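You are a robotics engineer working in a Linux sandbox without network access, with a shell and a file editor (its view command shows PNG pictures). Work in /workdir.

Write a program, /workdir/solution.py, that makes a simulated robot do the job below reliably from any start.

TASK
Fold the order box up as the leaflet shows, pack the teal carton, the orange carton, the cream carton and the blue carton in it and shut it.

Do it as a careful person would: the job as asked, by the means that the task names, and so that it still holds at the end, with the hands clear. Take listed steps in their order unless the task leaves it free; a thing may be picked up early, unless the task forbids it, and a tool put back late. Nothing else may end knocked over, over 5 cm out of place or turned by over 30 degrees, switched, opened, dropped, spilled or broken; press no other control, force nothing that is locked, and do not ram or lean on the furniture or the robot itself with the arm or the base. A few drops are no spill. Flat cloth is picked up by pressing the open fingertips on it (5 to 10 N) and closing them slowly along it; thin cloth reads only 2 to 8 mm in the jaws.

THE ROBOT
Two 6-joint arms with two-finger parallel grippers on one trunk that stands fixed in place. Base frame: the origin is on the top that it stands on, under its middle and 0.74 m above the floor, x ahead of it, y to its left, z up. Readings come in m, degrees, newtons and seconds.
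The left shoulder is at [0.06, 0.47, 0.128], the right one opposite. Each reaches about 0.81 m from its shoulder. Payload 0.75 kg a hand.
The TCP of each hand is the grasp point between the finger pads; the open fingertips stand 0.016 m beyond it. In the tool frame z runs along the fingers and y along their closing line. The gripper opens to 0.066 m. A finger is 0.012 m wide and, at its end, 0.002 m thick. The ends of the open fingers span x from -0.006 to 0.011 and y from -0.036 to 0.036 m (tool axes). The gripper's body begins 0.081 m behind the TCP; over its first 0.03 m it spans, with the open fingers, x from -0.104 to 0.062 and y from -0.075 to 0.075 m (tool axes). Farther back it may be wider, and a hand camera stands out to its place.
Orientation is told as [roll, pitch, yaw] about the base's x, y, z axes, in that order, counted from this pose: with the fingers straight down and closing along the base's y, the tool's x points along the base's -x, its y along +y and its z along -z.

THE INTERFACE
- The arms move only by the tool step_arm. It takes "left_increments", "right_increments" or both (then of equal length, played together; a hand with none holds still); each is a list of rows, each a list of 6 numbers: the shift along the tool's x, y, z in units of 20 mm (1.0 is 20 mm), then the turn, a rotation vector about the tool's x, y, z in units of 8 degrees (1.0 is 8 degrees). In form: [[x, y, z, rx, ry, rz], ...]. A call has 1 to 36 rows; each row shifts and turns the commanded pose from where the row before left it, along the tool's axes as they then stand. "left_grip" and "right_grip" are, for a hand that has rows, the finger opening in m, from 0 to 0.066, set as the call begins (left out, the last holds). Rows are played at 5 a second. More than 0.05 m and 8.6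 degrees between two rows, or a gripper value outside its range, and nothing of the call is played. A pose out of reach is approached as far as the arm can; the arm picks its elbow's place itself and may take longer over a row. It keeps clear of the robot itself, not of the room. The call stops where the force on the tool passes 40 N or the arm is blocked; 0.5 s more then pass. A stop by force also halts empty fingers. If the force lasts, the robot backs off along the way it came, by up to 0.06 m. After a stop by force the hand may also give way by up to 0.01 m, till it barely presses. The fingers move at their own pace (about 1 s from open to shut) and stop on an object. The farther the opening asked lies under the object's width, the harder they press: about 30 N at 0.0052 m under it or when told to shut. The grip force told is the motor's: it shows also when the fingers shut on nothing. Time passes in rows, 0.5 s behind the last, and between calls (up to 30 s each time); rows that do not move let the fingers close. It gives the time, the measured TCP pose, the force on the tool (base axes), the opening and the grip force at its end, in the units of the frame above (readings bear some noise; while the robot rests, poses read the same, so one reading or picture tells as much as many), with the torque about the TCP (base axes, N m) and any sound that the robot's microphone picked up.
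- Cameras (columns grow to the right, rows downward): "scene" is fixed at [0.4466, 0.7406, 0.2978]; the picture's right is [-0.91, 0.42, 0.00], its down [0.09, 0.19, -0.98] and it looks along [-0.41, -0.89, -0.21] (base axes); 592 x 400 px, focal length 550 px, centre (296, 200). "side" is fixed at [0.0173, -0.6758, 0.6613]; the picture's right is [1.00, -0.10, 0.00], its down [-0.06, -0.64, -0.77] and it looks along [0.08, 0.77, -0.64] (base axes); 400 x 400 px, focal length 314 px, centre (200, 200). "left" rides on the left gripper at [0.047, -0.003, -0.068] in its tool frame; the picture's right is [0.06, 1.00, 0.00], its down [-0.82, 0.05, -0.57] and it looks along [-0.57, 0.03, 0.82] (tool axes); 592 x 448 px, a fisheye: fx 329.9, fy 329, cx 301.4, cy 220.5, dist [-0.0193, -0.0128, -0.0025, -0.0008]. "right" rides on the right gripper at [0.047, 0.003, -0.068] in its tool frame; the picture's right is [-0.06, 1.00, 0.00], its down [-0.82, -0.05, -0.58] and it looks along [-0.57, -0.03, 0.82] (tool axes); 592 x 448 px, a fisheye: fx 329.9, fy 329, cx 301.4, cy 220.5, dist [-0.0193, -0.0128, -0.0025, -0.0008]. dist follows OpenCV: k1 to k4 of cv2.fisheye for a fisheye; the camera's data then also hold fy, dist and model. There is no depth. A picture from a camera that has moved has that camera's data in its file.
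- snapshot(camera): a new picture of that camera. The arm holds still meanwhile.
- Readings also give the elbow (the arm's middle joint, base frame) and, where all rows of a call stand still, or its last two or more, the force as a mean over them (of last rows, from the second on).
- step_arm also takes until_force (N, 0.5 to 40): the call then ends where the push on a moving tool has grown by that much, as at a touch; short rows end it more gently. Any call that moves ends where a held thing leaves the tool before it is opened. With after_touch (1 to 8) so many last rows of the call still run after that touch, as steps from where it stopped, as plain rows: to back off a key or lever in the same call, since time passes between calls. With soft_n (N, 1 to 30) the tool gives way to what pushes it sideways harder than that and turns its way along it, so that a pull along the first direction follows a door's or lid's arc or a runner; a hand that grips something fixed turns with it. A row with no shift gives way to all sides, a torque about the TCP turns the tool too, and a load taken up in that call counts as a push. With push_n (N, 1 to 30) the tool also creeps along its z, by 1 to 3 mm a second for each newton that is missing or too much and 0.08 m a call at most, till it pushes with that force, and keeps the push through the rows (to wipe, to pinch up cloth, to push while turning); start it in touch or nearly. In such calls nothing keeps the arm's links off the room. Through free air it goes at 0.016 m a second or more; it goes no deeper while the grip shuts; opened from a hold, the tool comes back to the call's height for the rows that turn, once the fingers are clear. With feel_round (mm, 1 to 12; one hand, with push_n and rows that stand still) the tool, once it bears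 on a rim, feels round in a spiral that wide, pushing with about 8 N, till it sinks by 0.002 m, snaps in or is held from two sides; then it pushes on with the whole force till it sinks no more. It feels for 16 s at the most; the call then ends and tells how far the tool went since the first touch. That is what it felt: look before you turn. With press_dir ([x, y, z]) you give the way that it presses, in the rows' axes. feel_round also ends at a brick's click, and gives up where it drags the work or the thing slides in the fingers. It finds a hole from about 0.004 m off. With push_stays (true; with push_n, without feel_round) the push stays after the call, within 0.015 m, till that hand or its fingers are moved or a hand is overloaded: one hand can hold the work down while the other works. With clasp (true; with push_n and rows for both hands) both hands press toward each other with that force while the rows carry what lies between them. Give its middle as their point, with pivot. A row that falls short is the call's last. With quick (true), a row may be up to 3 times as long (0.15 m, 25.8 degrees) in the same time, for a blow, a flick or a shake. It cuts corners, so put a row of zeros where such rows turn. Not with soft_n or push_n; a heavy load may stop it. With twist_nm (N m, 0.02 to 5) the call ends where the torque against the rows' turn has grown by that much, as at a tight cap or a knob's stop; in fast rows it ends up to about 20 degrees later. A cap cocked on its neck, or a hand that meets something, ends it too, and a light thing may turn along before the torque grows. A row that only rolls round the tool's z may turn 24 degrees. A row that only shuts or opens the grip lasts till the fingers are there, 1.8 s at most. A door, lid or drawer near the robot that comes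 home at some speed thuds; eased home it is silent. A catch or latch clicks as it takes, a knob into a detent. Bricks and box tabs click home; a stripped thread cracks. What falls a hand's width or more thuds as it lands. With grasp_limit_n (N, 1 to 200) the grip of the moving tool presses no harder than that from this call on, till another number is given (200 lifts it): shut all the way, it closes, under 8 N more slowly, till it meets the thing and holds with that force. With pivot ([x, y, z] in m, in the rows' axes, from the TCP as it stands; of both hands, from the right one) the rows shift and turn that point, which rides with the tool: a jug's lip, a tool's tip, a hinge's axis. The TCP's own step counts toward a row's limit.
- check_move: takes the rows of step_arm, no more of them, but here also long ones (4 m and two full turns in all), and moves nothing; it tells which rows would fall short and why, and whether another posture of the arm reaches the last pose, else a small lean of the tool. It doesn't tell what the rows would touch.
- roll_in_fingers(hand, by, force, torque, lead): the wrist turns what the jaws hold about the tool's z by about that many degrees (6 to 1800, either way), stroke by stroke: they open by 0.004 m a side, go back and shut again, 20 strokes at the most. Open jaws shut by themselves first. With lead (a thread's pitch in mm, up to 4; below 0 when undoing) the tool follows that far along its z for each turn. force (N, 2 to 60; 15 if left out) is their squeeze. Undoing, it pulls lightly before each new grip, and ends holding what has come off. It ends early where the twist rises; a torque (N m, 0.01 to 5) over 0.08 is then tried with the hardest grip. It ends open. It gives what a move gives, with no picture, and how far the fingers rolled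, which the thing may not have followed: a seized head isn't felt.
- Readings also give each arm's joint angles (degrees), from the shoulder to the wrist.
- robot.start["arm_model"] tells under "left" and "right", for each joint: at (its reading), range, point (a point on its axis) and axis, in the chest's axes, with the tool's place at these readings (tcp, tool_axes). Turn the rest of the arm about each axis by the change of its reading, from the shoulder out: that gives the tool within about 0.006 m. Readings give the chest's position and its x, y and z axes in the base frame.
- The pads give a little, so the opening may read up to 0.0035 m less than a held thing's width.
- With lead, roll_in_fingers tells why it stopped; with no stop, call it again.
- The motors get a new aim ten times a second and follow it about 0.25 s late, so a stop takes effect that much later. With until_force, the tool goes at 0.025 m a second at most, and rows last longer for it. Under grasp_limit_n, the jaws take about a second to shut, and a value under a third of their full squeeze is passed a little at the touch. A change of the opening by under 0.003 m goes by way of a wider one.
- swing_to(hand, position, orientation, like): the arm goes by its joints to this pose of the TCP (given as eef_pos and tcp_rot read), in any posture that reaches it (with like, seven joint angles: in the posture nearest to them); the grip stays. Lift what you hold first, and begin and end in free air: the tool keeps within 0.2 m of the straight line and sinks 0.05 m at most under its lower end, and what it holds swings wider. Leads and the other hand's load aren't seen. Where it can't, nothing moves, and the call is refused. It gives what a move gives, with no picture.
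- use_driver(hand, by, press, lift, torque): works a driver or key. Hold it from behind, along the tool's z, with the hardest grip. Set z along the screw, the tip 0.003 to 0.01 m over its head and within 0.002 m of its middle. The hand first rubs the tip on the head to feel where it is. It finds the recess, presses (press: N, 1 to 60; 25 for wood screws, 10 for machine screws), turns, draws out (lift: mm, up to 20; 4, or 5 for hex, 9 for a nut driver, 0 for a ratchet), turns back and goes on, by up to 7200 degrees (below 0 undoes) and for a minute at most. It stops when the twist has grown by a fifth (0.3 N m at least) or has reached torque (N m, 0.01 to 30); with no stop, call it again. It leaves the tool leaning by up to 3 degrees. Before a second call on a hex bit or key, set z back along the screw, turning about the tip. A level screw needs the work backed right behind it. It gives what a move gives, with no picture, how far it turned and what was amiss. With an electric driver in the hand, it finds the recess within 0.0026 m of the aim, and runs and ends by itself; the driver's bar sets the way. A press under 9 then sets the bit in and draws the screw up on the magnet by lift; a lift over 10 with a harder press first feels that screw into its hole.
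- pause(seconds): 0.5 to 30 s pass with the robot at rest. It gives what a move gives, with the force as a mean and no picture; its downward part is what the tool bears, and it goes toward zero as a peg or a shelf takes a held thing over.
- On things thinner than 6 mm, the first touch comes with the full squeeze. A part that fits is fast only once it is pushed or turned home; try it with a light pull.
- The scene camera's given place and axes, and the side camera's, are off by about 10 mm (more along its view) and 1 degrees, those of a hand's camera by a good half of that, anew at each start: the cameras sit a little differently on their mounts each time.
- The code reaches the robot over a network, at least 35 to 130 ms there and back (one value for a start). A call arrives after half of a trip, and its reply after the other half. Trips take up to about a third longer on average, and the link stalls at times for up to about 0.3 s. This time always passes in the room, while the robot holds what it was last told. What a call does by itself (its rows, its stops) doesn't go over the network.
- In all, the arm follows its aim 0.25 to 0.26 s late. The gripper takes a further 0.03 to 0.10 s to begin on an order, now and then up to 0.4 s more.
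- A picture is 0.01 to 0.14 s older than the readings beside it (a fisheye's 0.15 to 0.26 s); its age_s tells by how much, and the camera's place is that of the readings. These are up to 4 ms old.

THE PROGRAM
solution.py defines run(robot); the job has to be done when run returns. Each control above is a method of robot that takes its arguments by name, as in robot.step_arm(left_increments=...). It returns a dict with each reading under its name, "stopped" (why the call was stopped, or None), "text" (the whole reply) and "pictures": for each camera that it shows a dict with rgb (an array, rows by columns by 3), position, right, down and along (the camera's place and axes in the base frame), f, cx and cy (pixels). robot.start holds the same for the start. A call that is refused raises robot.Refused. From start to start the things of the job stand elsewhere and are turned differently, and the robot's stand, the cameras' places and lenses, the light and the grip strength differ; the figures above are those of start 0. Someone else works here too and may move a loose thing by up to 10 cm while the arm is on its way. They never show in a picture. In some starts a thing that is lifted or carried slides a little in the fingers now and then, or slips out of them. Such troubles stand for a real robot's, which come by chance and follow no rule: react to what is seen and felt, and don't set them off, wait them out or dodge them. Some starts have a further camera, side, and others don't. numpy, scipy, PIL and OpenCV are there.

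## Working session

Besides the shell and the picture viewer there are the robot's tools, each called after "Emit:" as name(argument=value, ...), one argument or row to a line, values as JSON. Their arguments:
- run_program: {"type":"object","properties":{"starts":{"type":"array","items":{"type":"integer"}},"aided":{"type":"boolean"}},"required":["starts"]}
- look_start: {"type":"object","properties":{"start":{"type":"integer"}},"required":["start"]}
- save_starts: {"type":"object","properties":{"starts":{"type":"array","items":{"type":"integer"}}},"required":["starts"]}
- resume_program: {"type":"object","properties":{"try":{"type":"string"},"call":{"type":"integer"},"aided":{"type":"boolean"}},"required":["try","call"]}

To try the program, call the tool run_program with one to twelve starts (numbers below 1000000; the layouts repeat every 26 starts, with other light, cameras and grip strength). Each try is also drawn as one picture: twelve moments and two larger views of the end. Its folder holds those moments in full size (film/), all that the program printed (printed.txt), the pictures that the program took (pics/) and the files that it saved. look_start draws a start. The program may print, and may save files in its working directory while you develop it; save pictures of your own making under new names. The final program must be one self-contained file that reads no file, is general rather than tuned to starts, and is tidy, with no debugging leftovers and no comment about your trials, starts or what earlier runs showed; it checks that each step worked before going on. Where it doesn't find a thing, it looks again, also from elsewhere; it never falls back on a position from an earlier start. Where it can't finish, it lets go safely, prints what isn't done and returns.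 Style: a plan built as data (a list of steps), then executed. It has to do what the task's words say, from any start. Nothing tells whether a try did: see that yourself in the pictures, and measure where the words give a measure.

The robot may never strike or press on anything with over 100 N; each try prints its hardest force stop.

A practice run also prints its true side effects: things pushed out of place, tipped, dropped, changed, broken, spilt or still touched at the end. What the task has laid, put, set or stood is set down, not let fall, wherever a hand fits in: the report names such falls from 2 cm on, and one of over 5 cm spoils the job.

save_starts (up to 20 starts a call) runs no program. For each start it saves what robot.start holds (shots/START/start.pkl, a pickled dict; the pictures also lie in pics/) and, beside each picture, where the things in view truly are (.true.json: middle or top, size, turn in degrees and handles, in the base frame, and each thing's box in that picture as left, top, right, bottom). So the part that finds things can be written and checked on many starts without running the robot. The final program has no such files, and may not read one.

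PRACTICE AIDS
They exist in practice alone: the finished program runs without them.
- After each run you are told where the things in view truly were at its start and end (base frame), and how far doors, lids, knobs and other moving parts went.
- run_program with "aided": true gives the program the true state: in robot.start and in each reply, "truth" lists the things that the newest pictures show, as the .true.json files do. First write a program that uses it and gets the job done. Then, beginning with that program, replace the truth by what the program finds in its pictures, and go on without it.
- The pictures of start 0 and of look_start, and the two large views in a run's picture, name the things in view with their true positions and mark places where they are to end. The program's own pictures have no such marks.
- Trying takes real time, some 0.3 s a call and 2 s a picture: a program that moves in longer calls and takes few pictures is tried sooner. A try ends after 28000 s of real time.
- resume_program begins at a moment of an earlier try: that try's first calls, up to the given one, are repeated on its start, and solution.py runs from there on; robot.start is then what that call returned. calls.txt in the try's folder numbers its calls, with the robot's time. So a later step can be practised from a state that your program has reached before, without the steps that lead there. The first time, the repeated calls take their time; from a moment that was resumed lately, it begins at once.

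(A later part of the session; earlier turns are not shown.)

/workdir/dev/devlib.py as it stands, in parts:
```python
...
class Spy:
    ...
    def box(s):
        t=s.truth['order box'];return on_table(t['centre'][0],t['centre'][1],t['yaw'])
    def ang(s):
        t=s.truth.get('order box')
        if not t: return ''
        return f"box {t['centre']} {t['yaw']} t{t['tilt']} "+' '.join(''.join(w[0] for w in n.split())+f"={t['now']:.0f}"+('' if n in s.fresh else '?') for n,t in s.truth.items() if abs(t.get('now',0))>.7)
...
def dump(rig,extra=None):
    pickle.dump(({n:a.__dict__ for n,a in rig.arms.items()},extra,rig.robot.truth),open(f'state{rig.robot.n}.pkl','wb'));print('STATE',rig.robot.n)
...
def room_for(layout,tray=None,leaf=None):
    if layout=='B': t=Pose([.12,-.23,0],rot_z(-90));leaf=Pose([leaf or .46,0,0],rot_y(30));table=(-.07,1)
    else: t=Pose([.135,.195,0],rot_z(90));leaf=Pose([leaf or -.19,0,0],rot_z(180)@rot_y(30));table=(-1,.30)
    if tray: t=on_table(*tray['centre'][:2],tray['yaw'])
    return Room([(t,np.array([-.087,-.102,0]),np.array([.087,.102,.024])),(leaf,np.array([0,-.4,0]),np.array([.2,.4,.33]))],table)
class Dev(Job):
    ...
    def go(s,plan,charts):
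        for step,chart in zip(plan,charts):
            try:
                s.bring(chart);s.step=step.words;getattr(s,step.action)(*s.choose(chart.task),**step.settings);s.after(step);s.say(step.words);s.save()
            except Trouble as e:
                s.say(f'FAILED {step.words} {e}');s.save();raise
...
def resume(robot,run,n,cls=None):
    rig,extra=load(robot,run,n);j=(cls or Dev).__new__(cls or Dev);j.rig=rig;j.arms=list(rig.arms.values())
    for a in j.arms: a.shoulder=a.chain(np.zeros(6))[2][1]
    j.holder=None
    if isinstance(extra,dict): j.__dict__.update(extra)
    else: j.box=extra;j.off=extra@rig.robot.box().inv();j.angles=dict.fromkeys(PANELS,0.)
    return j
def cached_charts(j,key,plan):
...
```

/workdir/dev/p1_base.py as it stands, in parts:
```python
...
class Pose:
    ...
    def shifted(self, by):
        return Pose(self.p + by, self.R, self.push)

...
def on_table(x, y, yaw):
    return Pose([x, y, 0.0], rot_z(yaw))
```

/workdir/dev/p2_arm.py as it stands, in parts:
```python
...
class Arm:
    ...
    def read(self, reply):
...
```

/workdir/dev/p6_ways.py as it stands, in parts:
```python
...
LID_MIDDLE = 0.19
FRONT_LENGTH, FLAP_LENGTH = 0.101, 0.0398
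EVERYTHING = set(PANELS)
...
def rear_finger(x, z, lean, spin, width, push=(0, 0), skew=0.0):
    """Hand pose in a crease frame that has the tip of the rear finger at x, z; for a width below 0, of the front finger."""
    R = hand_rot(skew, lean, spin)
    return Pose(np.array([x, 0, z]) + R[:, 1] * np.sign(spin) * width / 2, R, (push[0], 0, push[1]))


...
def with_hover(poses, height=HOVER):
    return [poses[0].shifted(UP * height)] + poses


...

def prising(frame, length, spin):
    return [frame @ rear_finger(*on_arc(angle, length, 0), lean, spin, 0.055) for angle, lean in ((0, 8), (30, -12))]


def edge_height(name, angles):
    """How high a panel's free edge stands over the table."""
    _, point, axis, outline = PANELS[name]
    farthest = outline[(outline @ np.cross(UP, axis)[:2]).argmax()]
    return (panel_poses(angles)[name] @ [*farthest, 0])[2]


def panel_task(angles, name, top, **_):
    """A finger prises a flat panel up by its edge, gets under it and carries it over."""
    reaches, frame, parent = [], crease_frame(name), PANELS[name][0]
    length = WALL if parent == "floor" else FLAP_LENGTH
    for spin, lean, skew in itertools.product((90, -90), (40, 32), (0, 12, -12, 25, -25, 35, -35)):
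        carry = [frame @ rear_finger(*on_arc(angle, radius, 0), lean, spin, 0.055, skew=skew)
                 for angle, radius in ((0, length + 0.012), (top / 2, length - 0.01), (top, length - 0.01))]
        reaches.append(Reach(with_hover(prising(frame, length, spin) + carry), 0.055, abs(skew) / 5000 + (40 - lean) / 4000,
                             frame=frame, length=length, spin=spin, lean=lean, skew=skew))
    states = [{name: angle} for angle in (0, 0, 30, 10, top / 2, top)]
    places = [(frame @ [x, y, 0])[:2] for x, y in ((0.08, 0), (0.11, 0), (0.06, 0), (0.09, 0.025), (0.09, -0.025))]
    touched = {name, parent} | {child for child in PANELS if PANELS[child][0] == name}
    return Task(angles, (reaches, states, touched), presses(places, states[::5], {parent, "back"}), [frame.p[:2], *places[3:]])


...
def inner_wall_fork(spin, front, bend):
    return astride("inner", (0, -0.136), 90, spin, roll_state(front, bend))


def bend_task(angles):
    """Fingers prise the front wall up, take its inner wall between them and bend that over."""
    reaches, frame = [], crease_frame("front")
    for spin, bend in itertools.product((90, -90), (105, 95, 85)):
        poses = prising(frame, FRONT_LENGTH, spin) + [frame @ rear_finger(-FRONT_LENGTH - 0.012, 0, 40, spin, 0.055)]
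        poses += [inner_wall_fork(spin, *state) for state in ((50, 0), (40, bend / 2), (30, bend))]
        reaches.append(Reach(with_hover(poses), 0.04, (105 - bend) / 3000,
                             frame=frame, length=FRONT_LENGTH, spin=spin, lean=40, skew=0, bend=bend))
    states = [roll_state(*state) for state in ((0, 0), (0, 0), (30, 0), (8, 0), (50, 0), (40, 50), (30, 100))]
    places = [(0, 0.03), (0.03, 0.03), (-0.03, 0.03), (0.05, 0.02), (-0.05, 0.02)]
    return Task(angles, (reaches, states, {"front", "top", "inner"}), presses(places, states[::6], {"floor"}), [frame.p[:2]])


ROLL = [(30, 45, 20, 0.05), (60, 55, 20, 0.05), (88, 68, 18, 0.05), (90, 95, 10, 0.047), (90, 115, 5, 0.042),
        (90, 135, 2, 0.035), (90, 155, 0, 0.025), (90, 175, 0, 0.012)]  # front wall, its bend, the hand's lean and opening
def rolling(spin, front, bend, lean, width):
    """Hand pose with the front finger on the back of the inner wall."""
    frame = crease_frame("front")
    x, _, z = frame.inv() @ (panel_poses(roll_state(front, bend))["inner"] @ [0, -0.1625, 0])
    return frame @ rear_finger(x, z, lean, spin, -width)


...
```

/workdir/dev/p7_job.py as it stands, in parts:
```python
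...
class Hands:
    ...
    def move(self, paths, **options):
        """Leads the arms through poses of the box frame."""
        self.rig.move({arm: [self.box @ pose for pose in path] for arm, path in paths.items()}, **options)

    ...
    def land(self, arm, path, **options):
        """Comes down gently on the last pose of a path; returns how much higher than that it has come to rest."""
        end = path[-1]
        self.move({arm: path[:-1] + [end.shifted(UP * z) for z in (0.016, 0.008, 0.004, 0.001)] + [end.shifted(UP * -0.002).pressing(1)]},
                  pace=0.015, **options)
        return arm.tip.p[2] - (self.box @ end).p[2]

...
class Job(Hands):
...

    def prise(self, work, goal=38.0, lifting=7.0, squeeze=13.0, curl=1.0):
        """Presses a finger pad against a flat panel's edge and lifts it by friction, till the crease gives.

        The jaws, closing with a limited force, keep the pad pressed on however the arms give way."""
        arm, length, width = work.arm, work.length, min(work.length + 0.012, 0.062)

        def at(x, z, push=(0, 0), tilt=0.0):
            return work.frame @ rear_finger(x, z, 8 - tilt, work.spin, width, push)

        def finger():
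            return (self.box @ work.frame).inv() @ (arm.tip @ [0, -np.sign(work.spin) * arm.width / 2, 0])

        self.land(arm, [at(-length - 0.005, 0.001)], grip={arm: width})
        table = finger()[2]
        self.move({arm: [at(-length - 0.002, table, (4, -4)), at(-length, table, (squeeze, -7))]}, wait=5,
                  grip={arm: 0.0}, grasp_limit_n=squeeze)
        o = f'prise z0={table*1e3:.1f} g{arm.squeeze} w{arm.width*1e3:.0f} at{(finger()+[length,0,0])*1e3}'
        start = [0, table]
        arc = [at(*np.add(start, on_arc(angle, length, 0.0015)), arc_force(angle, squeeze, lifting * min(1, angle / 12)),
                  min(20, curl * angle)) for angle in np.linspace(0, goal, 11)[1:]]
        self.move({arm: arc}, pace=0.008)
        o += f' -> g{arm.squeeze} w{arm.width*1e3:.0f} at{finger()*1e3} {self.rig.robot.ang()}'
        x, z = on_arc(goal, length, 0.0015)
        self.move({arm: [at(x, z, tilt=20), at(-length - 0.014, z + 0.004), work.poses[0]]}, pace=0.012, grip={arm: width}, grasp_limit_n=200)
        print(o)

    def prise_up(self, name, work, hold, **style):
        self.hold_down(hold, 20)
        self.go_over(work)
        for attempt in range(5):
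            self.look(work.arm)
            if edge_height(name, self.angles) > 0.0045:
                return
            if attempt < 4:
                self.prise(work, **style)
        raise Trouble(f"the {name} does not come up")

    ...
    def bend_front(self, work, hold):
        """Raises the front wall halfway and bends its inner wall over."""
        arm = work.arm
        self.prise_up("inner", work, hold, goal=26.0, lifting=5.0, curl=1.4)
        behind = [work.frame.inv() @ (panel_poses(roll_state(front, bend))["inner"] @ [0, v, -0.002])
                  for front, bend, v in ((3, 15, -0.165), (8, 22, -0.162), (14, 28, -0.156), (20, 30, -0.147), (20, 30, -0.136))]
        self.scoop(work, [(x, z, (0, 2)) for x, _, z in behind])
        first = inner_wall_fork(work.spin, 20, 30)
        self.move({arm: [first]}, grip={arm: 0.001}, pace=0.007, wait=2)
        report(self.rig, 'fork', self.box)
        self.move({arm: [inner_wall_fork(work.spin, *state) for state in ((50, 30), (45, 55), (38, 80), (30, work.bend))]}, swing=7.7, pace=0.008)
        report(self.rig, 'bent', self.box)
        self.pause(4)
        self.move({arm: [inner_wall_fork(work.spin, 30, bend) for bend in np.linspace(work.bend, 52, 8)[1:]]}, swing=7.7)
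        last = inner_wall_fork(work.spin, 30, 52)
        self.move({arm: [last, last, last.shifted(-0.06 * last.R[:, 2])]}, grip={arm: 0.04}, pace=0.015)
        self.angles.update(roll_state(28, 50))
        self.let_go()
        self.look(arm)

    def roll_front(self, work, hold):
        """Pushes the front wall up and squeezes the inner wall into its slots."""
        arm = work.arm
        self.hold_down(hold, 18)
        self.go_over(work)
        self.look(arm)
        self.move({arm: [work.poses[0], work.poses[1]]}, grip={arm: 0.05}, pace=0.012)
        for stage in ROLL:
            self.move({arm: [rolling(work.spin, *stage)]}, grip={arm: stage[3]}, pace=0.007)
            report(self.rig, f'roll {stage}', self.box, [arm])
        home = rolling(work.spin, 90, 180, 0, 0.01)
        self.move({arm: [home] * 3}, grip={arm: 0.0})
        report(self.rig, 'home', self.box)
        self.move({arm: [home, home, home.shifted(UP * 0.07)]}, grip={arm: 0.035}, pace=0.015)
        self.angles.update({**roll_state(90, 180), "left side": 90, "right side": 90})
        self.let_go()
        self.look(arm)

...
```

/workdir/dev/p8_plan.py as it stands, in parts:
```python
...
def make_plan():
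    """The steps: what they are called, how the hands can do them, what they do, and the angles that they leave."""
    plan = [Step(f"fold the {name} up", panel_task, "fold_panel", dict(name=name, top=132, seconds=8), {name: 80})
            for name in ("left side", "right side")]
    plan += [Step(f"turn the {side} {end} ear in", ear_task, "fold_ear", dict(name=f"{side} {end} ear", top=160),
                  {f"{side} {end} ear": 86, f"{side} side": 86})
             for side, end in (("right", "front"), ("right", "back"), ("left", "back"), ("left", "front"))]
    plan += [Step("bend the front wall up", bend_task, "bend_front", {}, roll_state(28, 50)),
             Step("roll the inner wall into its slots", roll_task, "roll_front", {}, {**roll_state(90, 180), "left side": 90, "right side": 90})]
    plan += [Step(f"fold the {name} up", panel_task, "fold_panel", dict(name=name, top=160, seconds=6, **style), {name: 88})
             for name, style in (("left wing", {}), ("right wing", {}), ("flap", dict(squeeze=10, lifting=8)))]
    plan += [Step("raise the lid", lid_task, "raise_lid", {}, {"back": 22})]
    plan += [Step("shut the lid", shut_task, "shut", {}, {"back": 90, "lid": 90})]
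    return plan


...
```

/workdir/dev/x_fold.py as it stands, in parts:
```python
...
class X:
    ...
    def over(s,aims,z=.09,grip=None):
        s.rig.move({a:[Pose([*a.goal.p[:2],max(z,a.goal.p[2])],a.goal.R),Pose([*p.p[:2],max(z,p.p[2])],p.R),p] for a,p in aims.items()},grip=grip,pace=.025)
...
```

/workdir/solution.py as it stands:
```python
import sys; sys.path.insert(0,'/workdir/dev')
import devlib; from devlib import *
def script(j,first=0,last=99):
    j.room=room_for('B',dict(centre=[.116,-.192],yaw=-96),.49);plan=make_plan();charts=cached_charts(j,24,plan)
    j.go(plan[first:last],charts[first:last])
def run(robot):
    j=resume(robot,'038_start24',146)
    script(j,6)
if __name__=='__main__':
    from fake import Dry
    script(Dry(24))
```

```bash
cd /workdir && cut -c1-330 runs/039_start24/printed.txt | head -50; tail -n +147 runs/039_start24/calls.txt | tr '\n' ';'
```

```text
   use room 14 l c7 [   0 -145    5] z[ 0.   0.1 -1. ] x[-1. -0. -0.] q5 43 || r c5 [30 30  3] z[-0.  -0.5 -0.9] x[-0.  -0.9  0.5] q5 68 gap 17
prise z0=1.5 g6.3 w39 at[ 5.78 -0.2   1.74] -> g10.5 w5 at[-54.87  -4.68  42.84] box [0.175, 0.118, 0.001] -121.0 t0 lbe=85 ls=76 lfe=86 wt=26 iw=57 rbe=84 rs=76 rfe=86
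157 land 1.1 l at[  -2 -156   20] e[-1.8  0.1  3.1] F[-3 -7 21] w54.5 g0.0 box [0.175, 0.118, 0.001] -121.0 t0 lbe=85 ls=76 lfe=86 wt=9 iw=26 rbe=84 rs=76 rfe=86
158 top l at[   1 -114   43] e[ 0.9 -3.7 -1.3] F[ 2 -6  4] w55.8 g1.5 | r at[27 30  5] e[-0.1  7.3 -0.8] F[-1  3 25] w0.0 g25.6 box [0.175, 0.118, 0.001] -121.0 t0 lbe=85 ls=76 lfe=86 fw=6 wt=17 iw=41 rbe=84 rs=76 rfe=86
159 fork l at[   1 -134   26] e[ 0.8 -5.7 -3.5] F[ 0 -5  4] w2.0 g33.1 | r at[27 31  5] e[-0.2  8.3 -0.9] F[-1  3 24] w0.0 g25.6 box [0.176, 0.117, 0.001] -121.0 t0 lbe=85 ls=76 lfe=86 fw=10 wt=15 iw=27 rbe=84 rs=76 rfe=86
160 bent l at[  -1 -112   39] e[-1.1 -1.  -1.9] F[3 5 1] w1.8 g32.7 | r at[27 31  5] e[-0.3  8.3 -0.4] F[ 0  4 24] w0.0 g25.7 box [0.176, 0.117, 0.001] -121.0 t0 lbe=85 ls=76 lfe=86 fw=22 wt=25 iw=68 rbe=84 rs=76 rfe=86
## 165 bend the front wall up box [0.175, 0.117, 0.002] -121.0 t0 lbe=85 ls=76 lfe=86 fw=14 wt=11 iw=37 rbe=86 rs=74 rfe=86
STATE 165
   use room 20 l c0 [   0 -182   57] z[ 0.   0.3 -0.9] x[-1. -0. -0.] q5 49 || r c7 [  0 100   3] z[-0.3  0.  -1. ] x[-0. -1. -0.] q5 54 gap 28
172 roll (30, 45, 20, 0.05) l at[  -2 -152   57] e[-2.  0.  0.] F[-7 -3  0] w49.8 g0.1 box [0.175, 0.118, 0.002] -121.0 t0 lbe=85 ls=76? lfe=86 fw=14 wt=11 iw=37 rbe=86 rs=74? rfe=86
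173 roll (60, 55, 20, 0.05) l at[  -2 -107   74] e[-1.5 -1.1 -1.1] F[-6 -3  0] w49.8 g0.1 box [0.175, 0.118, 0.002] -121.0 t0 lbe=85 ls=76? lfe=86 fw=13 wt=11 iw=37 rbe=86 rs=74? rfe=86
174 roll (88, 68, 18, 0.05) l at[ -1 -61  63] e[-0.9 -0.3 -0.8] F[-5 -5  0] w49.8 g0.0 box [0.175, 0.118, 0.002] -121.0 t0 lbe=85 ls=76? lfe=86 fw=13 wt=11 iw=37 rbe=86 rs=74 rfe=86
175 roll (90, 95, 10, 0.047) l at[ -1 -53  48] e[-0.7  0.3 -0.5] F[-6 -6 -1] w46.8 g0.1 box [0.175, 0.118, 0.002] -121.0 t0 lbe=85 ls=76? lfe=86 fw=13 wt=11 iw=37 rbe=86 rs=74 rfe=86
176 roll (90, 115, 5, 0.042) l at[  1 -53  38] e[ 0.6  0.8 -0.1] F[-5 -7  1] w41.9 g0.2 box [0.175, 0.118, 0.002] -121.0 t0 lbe=85 ls=76? lfe=86 fw=13 wt=11 iw=37 rbe=86 rs=74 rfe=86
177 roll (90, 135, 2, 0.035) l at[  1 -56  28] e[0.6 0.3 0.6] F[-5 -5  0] w34.8 g0.0 box [0.175, 0.118, 0.002] -121.0 t0 lbe=85 ls=76? lfe=86 fw=13 wt=11 iw=37 rbe=86 rs=74 rfe=86
178 roll (90, 155, 0, 0.025) l at[ -1 -61  18] e[-1.1 -0.6 -1.2] F[1 0 3] w24.8 g0.0 box [0.175, 0.118, 0.002] -121.0 t0 lbe=85 ls=76? lfe=86 fw=13 wt=11 iw=37 rbe=86 rs=74 rfe=86
179 roll (90, 175, 0, 0.012) l at[  0 -67  13] e[-0.1 -1.5 -1.3] F[1 2 4] w11.8 g0.0 box [0.175, 0.118, 0.002] -121.0 t0 lbe=85 ls=76? lfe=86 fw=13 wt=11 iw=37 rbe=86 rs=74 rfe=86
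180 home l at[ -1 -70  12] e[-0.8 -1.7 -2.1] F[ 6  6 -4] w0.0 g25.5 | r at[  0 100   2] e[-1.  -0.6 -0.7] F[ 2  1 21] w0.0 g25.8 box [0.175, 0.118, 0.002] -121.0 t0 lbe=85 ls=76? lfe=86 fw=13 wt=11 iw=37 rbe=86 rs=74 rfe=86
## 183 roll the inner wall into its slots box [0.175, 0.118, 0.002] -121.0 t0 lbe=85 ls=76? lfe=86 fw=13 wt=11 iw=37 rbe=86 rs=74 rfe=86
STATE 183
   use room 13 l c7 [-105  190    5] z[ 0.1  0.  -1. ] x[-0. -1. -0.] q5 63 || r c8 [ 18 190   3] z[-0.6 -0.3 -0.7] x[-0.5  0.9 -0. ] q5 26 gap 17
prise z0=-0.3 g6.3 w20 at[ 1.83 -0.12  0.41] -> g19.0 w0 at[14.54 -4.   16.03] box [0.176, 0.119, 0.002] -121.0 t0 lbe=85 ls=76 lfe=86? fw=13? wt=11? iw=37? rbe=86 rs=74 rfe=86?
prise z0=-0.3 g5.2 w22 at[ 2.59 -0.36  0.22] -> g25.8 w0 at[14.53 -3.91 16.06] box [0.176, 0.119, 0.002] -122.0 t0 lbe=85 ls=76 lfe=86? fw=13? wt=11? iw=37? rbe=86 rs=74 rfe=86?
prise z0=-0.1 g6.7 w20 at[-0.71  0.06  0.24] -> g11.2 w0 at[12.72 -2.97 16.03] box [0.176, 0.119, 0.002] -122.0 t0 lbe=85 ls=76 lfe=86? fw=13? wt=11? iw=37? rbe=86 rs=74 rfe=86?
prise z0=-0.2 g8.5 w19 at[-0.34  0.82  0.16] -> g0.1 w0 at[17.71 -4.59 15.52] box [0.177, 0.119, 0.002] -122.0 t0 lbe=85 ls=76 lfe=86? fw=13? wt=11? iw=37? rbe=86 rs=74 rfe=86?
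## 208 FAILED fold the left wing up the left wing does not come up box [0.177, 0.119, 0.002] -122.0 t0 lbe=85 ls=76 lfe=86? fw=13? wt=11? iw=37? rbe=86 rs=74 rfe=86?
STATE 208
Traceback (most recent call last):
  File "solution.py", line 8, in run
    script(j,6)
    ~~~~~~^^^^^
  File "solution.py", line 5, in script
    j.go(plan[first:last],charts[first:last])
    ~~~~^^^^^^^^^^^^^^^^^^^^^^^^^^^^^^^^^^^^^
  File "/workdir/dev/devlib.py", line 65, in go
    s.bring(chart);s.step=step.words;getattr(s,step.action)(*s.choose(chart.task),**step.settings);s.after(step);s.say(step.words);s.save()
                                     ~~~~~~~~~~~~~~~~~~~~~~^^^^^^^^^^^^^^^^^^^^^^^^^^^^^^^^^^^^^^^
  File "/workdir/dev/p7_job.py", line 212, in fold_panel
    self.prise_up(name, work, hold, **style)
    ~~~~~~~~~~~~~^^^^^^^^^^^^^^^^^^^^^^^^^^^
  File "/workdir/dev/p7_job.py", line 194, in prise_up
    raise Trouble(f"the {name} does not come up")
devlib.Trouble: the left wing does not come up
147 259.8 s swing_to;148 262.0 s step_arm;149 263.2 s step_arm;150 264.5 s swing_to;151 264.6 s snapshot;152 266.8 s step_arm;153 269.0 s step_arm;154 272.6 s step_arm;155 275.0 s step_arm;156 275.1 s snapshot;157 278.1 s step_arm;158 280.9 s step_arm;159 282.7 s step_arm;160 285.9 s step_arm;161 290.5 s pause;162 292.5 s step_arm;163 294.9 s step_arm;164 296.8 s step_arm;165 296.9 s snapshot;166 298.4 s swing_to;167 300.6 s step_arm;168 301.7 s step_arm;169 302.9 s swing_to;170 303.0 s snapshot;171 304.7 s step_arm;172 306.3 s step_arm;173 308.5 s step_arm;174 310.5 s step_arm;175 311.7 s step_arm;176 312.8 s step_arm;177 313.8 s step_arm;178 314.9 s step_arm;179 315.9 s step_arm;180 317.1 s step_arm;181 319.5 s step_arm;182 321.3 s step_arm;183 321.4 s snapshot;184 324.7 s swing_to;185 326.9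 s step_arm;186 328.0 s step_arm;187 329.6 s swing_to;188 329.7 s snapshot;189 331.9 s step_arm;190 334.2 s step_arm;191 337.0 s step_arm;192 339.8 s step_arm;193 339.9 s snapshot;194 342.1 s step_arm;195 344.2 s step_arm;196 347.0 s step_arm;197 349.8 s step_arm;198 349.9 s snapshot;199 352.1 s step_arm;200 354.4 s step_arm;201 357.4 s step_arm;202 360.2 s step_arm;203 360.3 s snapshot;204 362.4 s step_arm;205 365.0 s step_arm;206 367.8 s step_arm;207 370.6 s step_arm;208 370.7 s snapshot;
```

View /workdir/runs/039_start24/film.png

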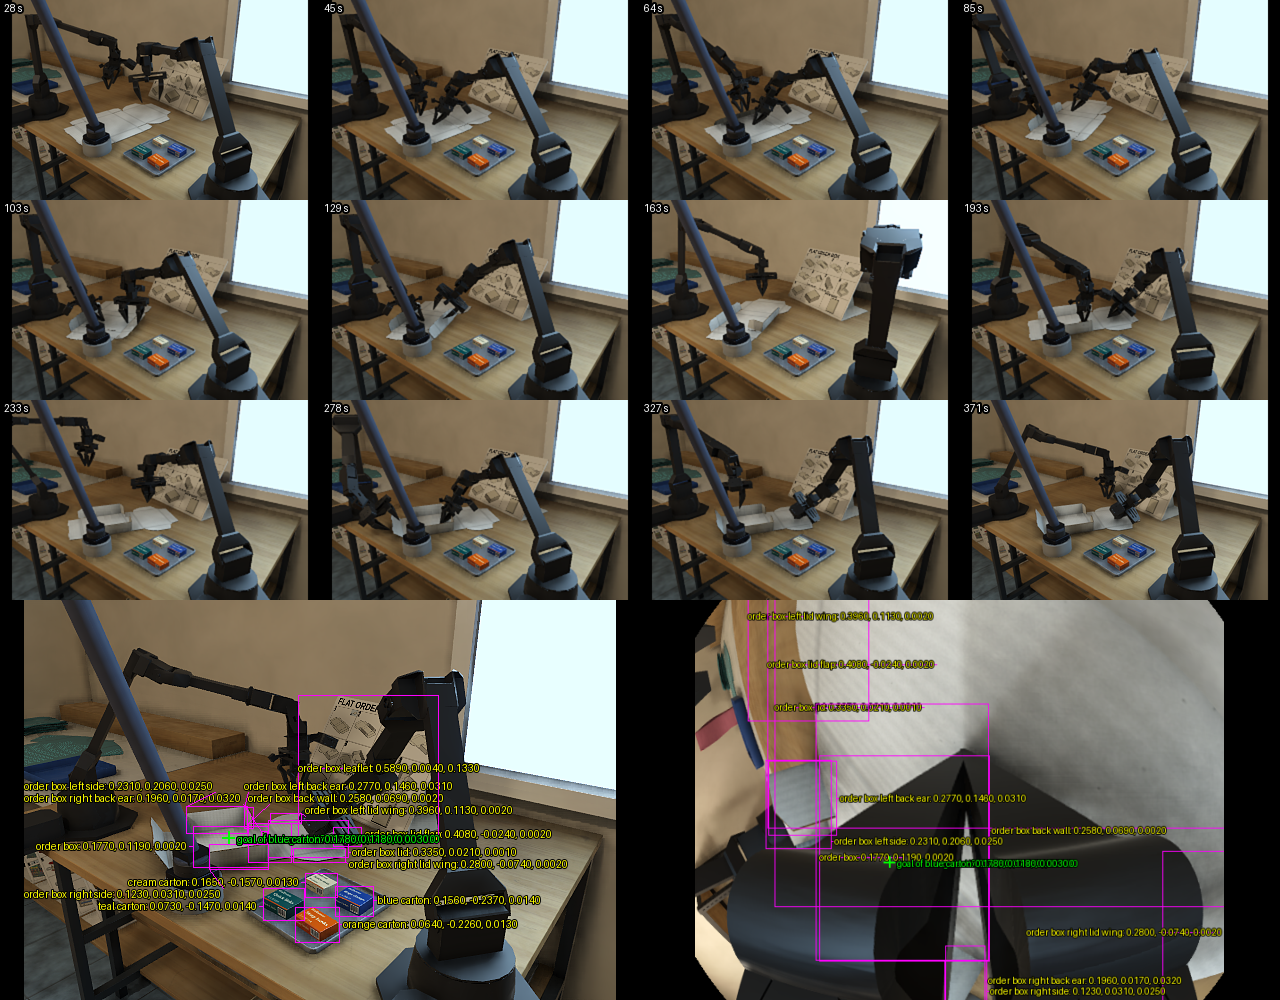

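```bash
cd /workdir
python3 - <<'EOF'
s=open('dev/p7_job.py').read()
a=s.index('    def prise(self');b=s.index('    def prise_up')
s=s[:a]+'''    def prise(self, work, rise=0.022, lifting=6.0, squeeze=13.0):
        """Presses a finger pad against a flat panel's edge and lifts it by friction, till the crease gives.

        The jaws, closing with a limited force, keep the pad pressed on however the arms give way."""
        arm, length = work.arm, work.length

        def finger():
            return (self.box @ work.frame).inv() @ (arm.tip @ [0, -np.sign(work.spin) * arm.width / 2, 0])

        def at(x, z, push=(0, 0)):
            return prising(work.frame, work.spin, x - length, z, push).shifted(UP * table)

        table = 0.0
        self.land(arm, [at(-0.005, 0.001)], grip={arm: PRISE_WIDTH})
        table, push = finger()[2], 1.3 * squeeze
        self.move({arm: [at(-0.005 * (1 - k), 0, (push * k, -3 - 0.3 * push * k)) for k in (0.33, 0.67, 1)]})
        o = f'prise z0={table*1e3:.1f} g{arm.squeeze}'
        for _ in range(3):
            if arm.squeeze > 0.45 * squeeze:
                break
            push += min(9, 3.2 * (0.55 * squeeze - arm.squeeze))
            self.move({arm: [at(0, 0, (push, -3 - 0.25 * push))]}); o += f' g{arm.squeeze}'
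        o += f' N{push:.0f} at{(finger()+[length,0,0])*1e3} z{((self.box @ work.frame).inv() @ arm.tip).R[:,2]}'
        arc = [at(length - np.sqrt(length ** 2 - z ** 2), z, (push, lifting * min(1, z / 0.008) - push * z / length))
               for z in np.linspace(0, rise, 9)[1:]]
        self.move({arm: [self.box.inv() @ arm.goal] * 4 + arc}, pace=0.008, wait=2, grip={arm: 0.0}, grasp_limit_n=squeeze)
        o += f' -> g{arm.squeeze} w{arm.width*1e3:.0f} at{finger()*1e3} {self.rig.robot.ang()}'
        self.move({arm: [at(-0.003, rise)] * 3 + [at(-0.003, 0.06), work.poses[0]]}, pace=0.015, grip={arm: PRISE_WIDTH}, grasp_limit_n=200)
        print(o)

'''+s[b:]
s=s.replace('goal=26.0, lifting=5.0, curl=1.4','rise=0.034, lifting=4.0')
s=s.replace("((50, 30), (45, 55), (38, 80), (30, work.bend))]}","((45, 25), (64, 20), (64, 20), (64, 20), (52, 55), (36, work.bend - 6))]}")
s=s.replace("""        self.move({arm: [inner_wall_fork(work.spin, 30, bend) for bend in np.linspace(work.bend, 52, 8)[1:]]}, swing=7.7)
        last = inner_wall_fork(work.spin, 30, 52)
""","""        last = inner_wall_fork(work.spin, 32, 48)
        self.move({arm: [inner_wall_fork(work.spin, 34, 74), last]}, swing=7.7)
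""")
a=s.index("        self.move({arm: [work.poses[0], work.poses[1]]}, grip={arm: 0.05}");b=s.index("            self.move({arm: [rolling(work.spin, *stage)]}")
s=s[:a]+'''        front, bend = self.angles["front"], self.angles["top"] + self.angles["inner"]
        first = rolling(work.spin, front, bend, 20, 0.05).shifted([0, -0.024, 0])
        self.move({arm: [first.shifted(UP * 0.04), first]}, grip={arm: 0.05}, pace=0.012)
        for stage in [(front, bend, 20, 0.05), (front / 2 + 30, bend, 20, 0.05)] + ROLL[1:]:
'''+s[b:]
s=s.replace("dict(squeeze=10, lifting=8)","")
open('dev/p7_job.py','w').write(s)
s=open('dev/p8_plan.py').read()
s=s.replace("dict(squeeze=10, lifting=8)","dict(squeeze=16, lifting=8)")
open('dev/p8_plan.py','w').write(s)
s=open('dev/p6_ways.py').read()
a=s.index('def prising(');b=s.index('def edge_height')
s=s[:a]+'''def prising(frame, spin, x, z, push=(0, 0)):
    """Hand pose with the rear fingertip at x, z; the front one stays just clear of the card till the hand has tilted over."""
    return frame @ rear_finger(x, z, 8.5 - min(20, 52 * z / PRISE_WIDTH), spin, PRISE_WIDTH, push)


'''+s[b:]
s=s.replace("FRONT_LENGTH, FLAP_LENGTH = 0.101, 0.0398","FRONT_LENGTH, FLAP_LENGTH, PRISE_WIDTH = 0.101, 0.0398, 0.06")
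s=s.replace("with_hover(prising(frame, length, spin) + carry)","with_hover([prising(frame, spin, -length, 0), prising(frame, spin, 0.006 - length, 0.022)] + carry)")
s=s.replace("poses = prising(frame, FRONT_LENGTH, spin) + [frame @ rear_finger(-FRONT_LENGTH - 0.012, 0, 40, spin, 0.055)]",
"poses = [prising(frame, spin, -FRONT_LENGTH, 0), prising(frame, spin, 0.006 - FRONT_LENGTH, 0.034),\n                 frame @ rear_finger(-FRONT_LENGTH - 0.012, 0, 40, spin, 0.055)]")
s=s.replace("for state in ((50, 0), (40, bend / 2), (30, bend))]","for state in ((20, 30), (64, 20), (36, bend - 6))]")
s=s.replace("((0, 0), (0, 0), (30, 0), (8, 0), (50, 0), (40, 50), (30, 100))]","((0, 0), (0, 0), (20, 0), (8, 0), (20, 30), (64, 20), (36, 95))]")
s=s.replace("ROLL = [(30, 45, 20, 0.05)","ROLL = [(20, 45, 20, 0.05)")
s=s.replace('["inner"] @ [0, -0.1625, 0])','["inner"] @ [0, np.interp(front, [45, 88], [-0.152, -0.1625]), 0])')
open('dev/p6_ways.py','w').write(s)
s=open('dev/devlib.py').read()
s+='''
LOG=[]
_take=Rig.take
def _logged(rig,reply):
    r=_take(rig,reply)
    if isinstance(rig.robot,Spy):
        LOG.append((rig.robot.n,{n:dict(q=a.q.copy(),qc=a.q_command.copy(),way=a.way.copy(),F=a.force,M=reply[n+'_moment'],w=a.width,g=a.squeeze,push=a.goal.push,e=a.tip.p-a.goal.p) for n,a in rig.arms.items()}))
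        pickle.dump(LOG,open('log.pkl','wb'))
    return r
Rig.take=_logged
'''
open('dev/devlib.py','w').write(s)
EOF
OMP_NUM_THREADS=1 python3 solution.py 2>&1 | cut -c1-200 | tail -32
```

```text
## 50 FAILED turn the left back ear in the right arm finds no free way t=140 cpu=98
Traceback (most recent call last):
  File "/workdir/solution.py", line 11, in <module>
    script(Dry(24))
    ~~~~~~^^^^^^^^^
  File "/workdir/solution.py", line 5, in script
    j.go(plan[first:last],charts[first:last])
    ~~~~^^^^^^^^^^^^^^^^^^^^^^^^^^^^^^^^^^^^^
  File "/workdir/dev/devlib.py", line 65, in go
    s.bring(chart);s.step=step.words;getattr(s,step.action)(*s.choose(chart.task),**step.settings);s.after(step);s.say(step.words);s.save()
    ~~~~~~~^^^^^^^
  File "/workdir/dev/p7_job.py", line 121, in bring
    self.shift(chart.route(self.box))
    ~~~~~~~~~~^^^^^^^^^^^^^^^^^^^^^^^
  File "/workdir/dev/p7_job.py", line 141, in shift
    self.clamp(work, 0)
    ~~~~~~~~~~^^^^^^^^^
  File "/workdir/dev/p7_job.py", line 100, in clamp
    self.go_over(reach)
    ~~~~~~~~~~~~^^^^^^^
  File "/workdir/dev/p7_job.py", line 75, in go_over
    self.travel(reach.arm, self.box @ reach.poses[0], reach.q[0], reach.points)
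    ~~~~~~~~~~~^^^^^^^^^^^^^^^^^^^^^^^^^^^^^^^^^^^^^^^^^^^^^^^^^^^^^^^^^^^^^^^^
  File "/workdir/dev/p7_job.py", line 62, in travel
    self.park(other)
    ~~~~~~~~~^^^^^^^
  File "/workdir/dev/p7_job.py", line 72, in park
    self.travel(arm, tip, arm.joints_along(tip)[0])
    ~~~~~~~~~~~^^^^^^^^^^^^^^^^^^^^^^^^^^^^^^^^^^^^
  File "/workdir/dev/p7_job.py", line 65, in travel
    raise Trouble(f"the {arm.name} arm finds no free way")
devlib.Trouble: the right arm finds no free way
```

```bash
cd /workdir && cat > solution.py <<'EOF'
import sys; sys.path.insert(0,'/workdir/dev')
import devlib; from devlib import *
def script(j,first=0,last=99):
    j.room=room_for('B',dict(centre=[.116,-.192],yaw=-96),.49);plan=make_plan();charts=cached_charts(j,24,plan)
    j.go(plan[first:last],charts[first:last])
def run(robot):
    j=resume(robot,'038_start24',146)
    script(j,6)
if __name__=='__main__':
    from fake import Dry
    j=Dry(24);j.box=on_table(.165,.124,-121)
    for s in make_plan()[:6]: j.angles.update(s.result)
    script(j,6)
EOF
OMP_NUM_THREADS=1 python3 solution.py 2>&1 | cut -c1-200 | tail -32
```

```text
   use room 14 l c7 [   0 -143    4] z[ 0.   0.1 -1. ] x[-1. -0. -0.] q5 43 || r c6 [ 0 30  3] z[-0.  -0.7 -0.7] x[-1.  0. -0.] q5 74 gap 25
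## 17 bend the front wall up t=42 cpu=4
   use room 20 l c0 [   0 -187   37] z[ 0.   0.3 -0.9] x[-1. -0. -0.] q5 50 || r c7 [  0 100   3] z[-0.2 -0.1 -1. ] x[-0.5  0.9 -0. ] q5 55 gap 22
## 34 roll the inner wall into its slots t=68 cpu=4
   shift [165. 124.] -121 -> [160.  80.] -90 3
   use room 20 l c1 [  0 -68  25] z[ 0.3  0.  -1. ] x[-1.   0.  -0.3] q5 38 None
   use room 19 l c0 [-102  190    4] z[ 0.1  0.  -1. ] x[-0. -1. -0.] q5 37 || r c8 [ 18 190   3] z[-0.7  0.  -0.7] x[-0. -1. -0.] q5 32 gap 24
## 52 fold the left wing up t=114 cpu=4
   use room 10 r c0 [102 190   4] z[-0.1  0.  -1. ] x[ 0. -1. -0.] q5 33 || l c8 [-18 190   3] z[ 0.7  0.  -0.7] x[-0. -1. -0.] q5 35 gap 24
## 64 fold the right wing up t=149 cpu=4
   shift [160.  80.] -90 -> [160.  60.] -50 4
   use room 20 l c3 [-70 -68  25] z[ 0.3  0.  -1. ] x[-1.   0.  -0.3] q5 34 None
   shift [160.  62.] -70 -> [160.  60.] -50 2
   use room 20 l c2 [ 70 -68  25] z[ 0.  0. -1.] x[-1.  0. -0.] q5 71 None
   use room 20 l c2 [  0 263   4] z[ 0.  -0.1 -1. ] x[-1.  0. -0.] q5 55 || r c8 [  0 143   3] z[ 0.   0.7 -0.7] x[-1.  0. -0.] q5 39 gap 24
## 88 fold the flap up t=203 cpu=5
   use room 20 l c2 [  0 253  21] z[ 0.3 -0.  -1. ] x[-1.  -0.  -0.3] q5 37 || r c3 [40  0  3] z[ 0.   0.3 -1. ] x[-1.  0. -0.] q5 50 gap 23
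## 97 raise the lid t=226 cpu=5
   use room 13 l c2 [  0 263  54] z[ 0.3 -0.8 -0.5] x[-0.2  0.5 -0.9] q5 57 || r c6 [ 70 -68  25] z[-0.7  0.  -0.7] x[-0.7 -0.   0.7] q5 47 gap 24
## 119 shut the lid t=267 cpu=6
```

Emit:
resume_program(
  try="038_start24",
  call=146,
  aided=true,
)

```text
start 24: the program crashed; ended at 326 s after 34 calls; force stops 1, the hardest at 41 N; side effects: order inner is still touched; order back is still touched; picture: runs/040_start24/film.png
truly, at the start (base frame, m): order box middle [0.165, 0.116, 0.002], turned -100.0 degrees; teal carton middle [0.073, -0.147, 0.014], turned -93.0 degrees; order box inside top [0.167, 0.116, 0.003], turned -100.0 degrees; orange carton middle [0.064, -0.226, 0.013], turned -99.0 degrees; cream carton middle [0.165, -0.157, 0.013], turned -99.0 degrees; blue carton middle [0.156, -0.237, 0.014], turned -93.0 degrees; order box left back ear middle [0.28, 0.218, 0.002], turned to 0.0 degrees (shut 90.0, open 0.0); order box left lid wing middle [0.37, 0.191, 0.002], turned to 0.0 degrees (shut 90.0, open 0.0); order box left side middle [0.186, 0.235, 0.002], turned to 0.0 degrees (shut 90.0, open 0.0); order box left front ear middle [0.09, 0.252, 0.002], turned to -0.0 degrees (shut 90.0, open 0.0); order box lid middle [0.348, 0.084, 0.002], turned to 0.0 degrees (shut 90.0, open 0.0); order box back wall middle [0.259, 0.099, 0.002], turned to -0.0 degrees (shut 90.0, open 0.0)
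truly, at the end (base frame, m): order box middle [0.186, 0.115, 0.002], turned -117.0 degrees; teal carton middle [0.073, -0.147, 0.014], turned -93.0 degrees; order box inside top [0.187, 0.114, 0.003], turned -117.0 degrees; orange carton middle [0.064, -0.226, 0.013], turned -99.0 degrees; cream carton middle [0.165, -0.157, 0.013], turned -99.0 degrees; blue carton middle [0.156, -0.237, 0.014], turned -93.0 degrees; order box wall top middle [0.123, 0.147, 0.053], turned to 16.2 degrees (shut 90.0, open 0.0); order box back wall middle [0.271, 0.072, 0.002], turned to 0.0 degrees (shut 90.0, open 0.0); order box inner wall middle [0.145, 0.136, 0.051], turned to 84.7 degrees (shut 90.0, open 0.0); order box front wall middle [0.122, 0.147, 0.026], turned to 90.9 degrees (shut 90.0, open 0.0); order box right back ear middle [0.216, 0.017, 0.03], turned to 84.3 degrees (shut 90.0, open 0.0); order box right front ear middle [0.094, 0.081, 0.03], turned to 92.5 degrees (shut 90.0, open 0.0); order box left back ear middle [0.282, 0.149, 0.03], turned to 85.1 degrees (shut 90.0, open 0.0); order box left front ear middle [0.159, 0.209, 0.03], turned to 92.5 degrees (shut 90.0, open 0.0); order box lid middle [0.352, 0.031, 0.002], turned to 0.0 degrees (shut 90.0, open 0.0); order box right side middle [0.14, 0.025, 0.025], turned to 80.1 degrees (shut 90.0, open 0.0)
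truly, parts that move: order box left back ear turns from 90 (shut) to 0 (open) degrees: 0 at the start, 0 to 85.3 on the way, 85.1 at the end; order box left lid wing turns from 90 (shut) to 0 (open) degrees: 0 at the start, 0 to 0.1 on the way, 0.1 at the end; order box left side turns from 90 (shut) to 0 (open) degrees: 0 at the start, 0 to 76.6 on the way, 76.4 at the end; order box left front ear turns from 90 (shut) to 0 (open) degrees: -0 at the start, -0 to 93.8 on the way, 92.5 at the end; order box lid turns from 90 (shut) to 0 (open) degrees: 0 at the start, 0 to 0 on the way, 0 at the end; order box back wall turns from 90 (shut) to 0 (open) degrees: -0 at the start, -0 to 0.6 on the way, 0 at the end; order box front wall turns from 90 (shut) to 0 (open) degrees: 0.4 at the start, -0.1 to 91.4 on the way, 90.9 at the end; order box wall top turns from 90 (shut) to 0 (open) degrees: 0 at the start, 0 to 20.7 on the way, 16.2 at the end
rfe=93
179 roll (90, 115, 5, 0.042) l at[  5 -58  52] e[ 4.9 -5.  14.6] F[-16 -22  28] w40.0 g0.0 box [0.186, 0.115, 0.001] -117.0 t0 lbe=85 ls=76? lfe=93 fw=91 wt=16 iw=82 rbe=84 rs=79 rfe=93
  !! 180 ['stopped in row 2 (left hand): the force on the tool passed its limit at 41 N (the readings are from after the stop); the commanded pose is now the measured one']
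## 180 FAILED roll the inner wall into its slots a move was cut short: stopped in row 2 (left hand): the force on the tool passed its limit at 41 N (the readings are from after the stop); the commanded pose is now the measured one box [0.186, 0.115, 0.002] -117.0 t0 lbe=85 ls=76? lfe=92 fw=91 wt=16 iw=85 rbe=84 rs=80 rfe=92
STATE 180
Traceback (most recent call last):
  File "solution.py", line 8, in run
    script(j,6)
    ~~~~~~^^^^^
  File "solution.py", line 5, in script
    j.go(plan[first:last],charts[first:last])
    ~~~~^^^^^^^^^^^^^^^^^^^^^^^^^^^^^^^^^^^^^
  File "/workdir/dev/devlib.py", line 65, in go
    s.bring(chart);s.step=step.words;getattr(s,step.action)(*s.choose(chart.task),**step.settings);s.after(step);s.say(step.words);s.save()
                                     ~~~~~~~~~~~~~~~~~~~~~~^^^^^^^^^^^^^^^^^^^^^^^^^^^^^^^^^^^^^^^
  File "/workdir/dev/p7_job.py", line 278, in roll_front
    self.move({arm: [rolling(work.spin, *stage)]}, grip={arm: stage[3]}, pace=0.007)
    ~~~~~~~~~^^^^^^^^^^^^^^^^^^^^^^^^^^^^^^^^^^^^^^^^^^^^^^^^^^^^^^^^^^^^^^^^^^^^^^^
  File "/workdir/dev/p7_job.py", line 15, in move
    self.rig.move({arm: [self.box @ pose for pose in path] for arm, path in paths.items()}, **options)
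    ~~~~~~~~~~~~~^^^^^^^^^^^^^^^^^^^^^^^^^^^^^^^^^^^^^^^^^^^^^^^^^^^^^^^^^^^^^^^^^^^^^^^^^^^^^^^^^^^^^
  File "/workdir/dev/p2_arm.py", line 189, in move
    self.play({arm: plan[first:first + 36] for arm, plan in plans.items()}, grip or {}, options)
    ~~~~~~~~~^^^^^^^^^^^^^^^^^^^^^^^^^^^^^^^^^^^^^^^^^^^^^^^^^^^^^^^^^^^^^^^^^^^^^^^^^^^^^^^^^^^
  File "/workdir/dev/p2_arm.py", line 207, in play
    raise Trouble(f"a move was cut short: {reply['stopped'] or 'out of reach'}")
devlib.Trouble: a move was cut short: stopped in row 2 (left hand): the force on the tool passed its limit at 41 N (the readings are from after the stop); the commanded pose is now the measured one
```

```bash
cd /workdir && cut -c1-300 runs/040_start24/printed.txt | sed 's/lbe=[0-9?]* //;s/rbe=[0-9?]* //' | head -90
```

```text
   use room 14 l c7 [   0 -143    4] z[ 0.   0.1 -1. ] x[-1. -0. -0.] q5 43 || r c6 [ 0 30  3] z[-0.  -0.7 -0.7] x[-1.  0. -0.] q5 73 gap 25
prise z0=1.5 g3.5 g6.4 N26 at[0.91 1.14 1.48] z[ 0.16  0.   -0.99] -> g10.4 w7 at[-66.86  -5.64  33.24] box [0.189, 0.115, 0.001] -118.0 t0 ls=76 lfe=86 wt=17 iw=24 rs=76 rfe=86
159 land 1.1 l at[  -2 -156   20] e[-2.4  0.7  3.1] F[-3 -4 19] w54.5 g0.0 box [0.189, 0.115, 0.001] -118.0 t0 ls=76 lfe=86 wt=3 iw=7 rs=76 rfe=86
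160 top l at[   1 -114   43] e[ 1.1 -4.1 -1.6] F[ 2 -5  3] w56.0 g1.3 | r at[ 0 28  2] e[-2.3 19.4 -0.9] F[ 0  6 24] w0.0 g26.1 box [0.189, 0.115, 0.001] -118.0 t0 ls=76 lfe=86 fw=16 wt=12 iw=16 rs=76 rfe=86
161 fork l at[   0 -127   29] e[ 0.4  1.2 -0.3] F[1 4 2] w2.0 g33.0 | r at[ 0 28  2] e[-2.4 19.4 -0.9] F[ 0  5 24] w0.0 g25.8 box [0.189, 0.115, 0.001] -118.0 t0 ls=76 lfe=86 fw=22 wt=11 iw=16 rs=76 rfe=86
162 bent l at[  -2 -107   47] e[-2.   1.   1.9] F[-7 -8  4] w2.0 g33.0 | r at[ 0 28  2] e[-2.7 18.6 -0.9] F[ 0  6 24] w0.0 g25.7 box [0.188, 0.116, 0.001] -118.0 t0 ls=76 lfe=86 fw=44 wt=21 iw=50 rs=76 rfe=86
## 167 bend the front wall up box [0.184, 0.118, 0.002] -118.0 t0 ls=76 lfe=86 fw=27 wt=9 iw=27 rs=76 rfe=86
STATE 167
   use room 20 l c0 [   0 -187   37] z[ 0.   0.3 -0.9] x[-1. -0. -0.] q5 50 || r c7 [  0 100   3] z[-0.3  0.  -1. ] x[-0. -1. -0.] q5 55 gap 28
174 roll (27.0, 35.2, 20, 0.05) l at[  -1 -157   42] e[-0.6 -1.1  0.3] F[-9 -6  3] w49.7 g0.1 box [0.184, 0.119, 0.002] -118.0 t0 ls=76? lfe=86 fw=26 wt=14 iw=40 rs=76? rfe=86
175 roll (43.5, 35.2, 20, 0.05) l at[  -1 -142   56] e[-0.7 -2.3 -1.2] F[ 0 -1 -7] w49.7 g0.0 box [0.184, 0.119, 0.002] -118.0 t1 ls=76? lfe=86 fw=39 wt=13 iw=36 rs=76? rfe=86
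176 roll (60, 55, 20, 0.05) l at[  -1 -111   68] e[-0.7 -2.6 -0.4] F[-7 -7  0] w49.5 g0.0 box [0.184, 0.119, 0.002] -118.0 t1 ls=76? lfe=86 fw=64 wt=13 iw=36 rs=76? rfe=86
177 roll (88, 68, 18, 0.05) l at[  1 -70  62] e[ 0.9 -9.2 -1.4] F[ -8 -15   5] w48.8 g0.0 box [0.184, 0.119, 0.002] -118.0 t0 ls=76? lfe=94 fw=91 wt=14 iw=48 rs=77 rfe=94
178 roll (90, 95, 10, 0.047) l at[  4 -62  54] e[ 4.4 -8.7  5.3] F[-10 -18  14] w45.8 g0.0 box [0.186, 0.115, 0.001] -117.0 t0 ls=76? lfe=93 fw=91 wt=13 iw=77 rs=78 rfe=93
179 roll (90, 115, 5, 0.042) l at[  5 -58  52] e[ 4.9 -5.  14.6] F[-16 -22  28] w40.0 g0.0 box [0.186, 0.115, 0.001] -117.0 t0 ls=76? lfe=93 fw=91 wt=16 iw=82 rs=79 rfe=93
  !! 180 ['stopped in row 2 (left hand): the force on the tool passed its limit at 41 N (the readings are from after the stop); the commanded pose is now the measured one']
## 180 FAILED roll the inner wall into its slots a move was cut short: stopped in row 2 (left hand): the force on the tool passed its limit at 41 N (the readings are from after the stop); the commanded pose is now the measured one box [0.186, 0.115, 0.002] -117.0 t0 ls=76? lfe=92 fw=91 wt=16 
STATE 180
Traceback (most recent call last):
  File "solution.py", line 8, in run
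    script(j,6)
    ~~~~~~^^^^^
  File "solution.py", line 5, in script
    j.go(plan[first:last],charts[first:last])
    ~~~~^^^^^^^^^^^^^^^^^^^^^^^^^^^^^^^^^^^^^
  File "/workdir/dev/devlib.py", line 65, in go
    s.bring(chart);s.step=step.words;getattr(s,step.action)(*s.choose(chart.task),**step.settings);s.after(step);s.say(step.words);s.save()
                                     ~~~~~~~~~~~~~~~~~~~~~~^^^^^^^^^^^^^^^^^^^^^^^^^^^^^^^^^^^^^^^
  File "/workdir/dev/p7_job.py", line 278, in roll_front
    self.move({arm: [rolling(work.spin, *stage)]}, grip={arm: stage[3]}, pace=0.007)
    ~~~~~~~~~^^^^^^^^^^^^^^^^^^^^^^^^^^^^^^^^^^^^^^^^^^^^^^^^^^^^^^^^^^^^^^^^^^^^^^^
  File "/workdir/dev/p7_job.py", line 15, in move
    self.rig.move({arm: [self.box @ pose for pose in path] for arm, path in paths.items()}, **options)
    ~~~~~~~~~~~~~^^^^^^^^^^^^^^^^^^^^^^^^^^^^^^^^^^^^^^^^^^^^^^^^^^^^^^^^^^^^^^^^^^^^^^^^^^^^^^^^^^^^^
  File "/workdir/dev/p2_arm.py", line 189, in move
    self.play({arm: plan[first:first + 36] for arm, plan in plans.items()}, grip or {}, options)
    ~~~~~~~~~^^^^^^^^^^^^^^^^^^^^^^^^^^^^^^^^^^^^^^^^^^^^^^^^^^^^^^^^^^^^^^^^^^^^^^^^^^^^^^^^^^^
  File "/workdir/dev/p2_arm.py", line 207, in play
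    raise Trouble(f"a move was cut short: {reply['stopped'] or 'out of reach'}")
devlib.Trouble: a move was cut short: stopped in row 2 (left hand): the force on the tool passed its limit at 41 N (the readings are from after the stop); the commanded pose is now the measured one
```

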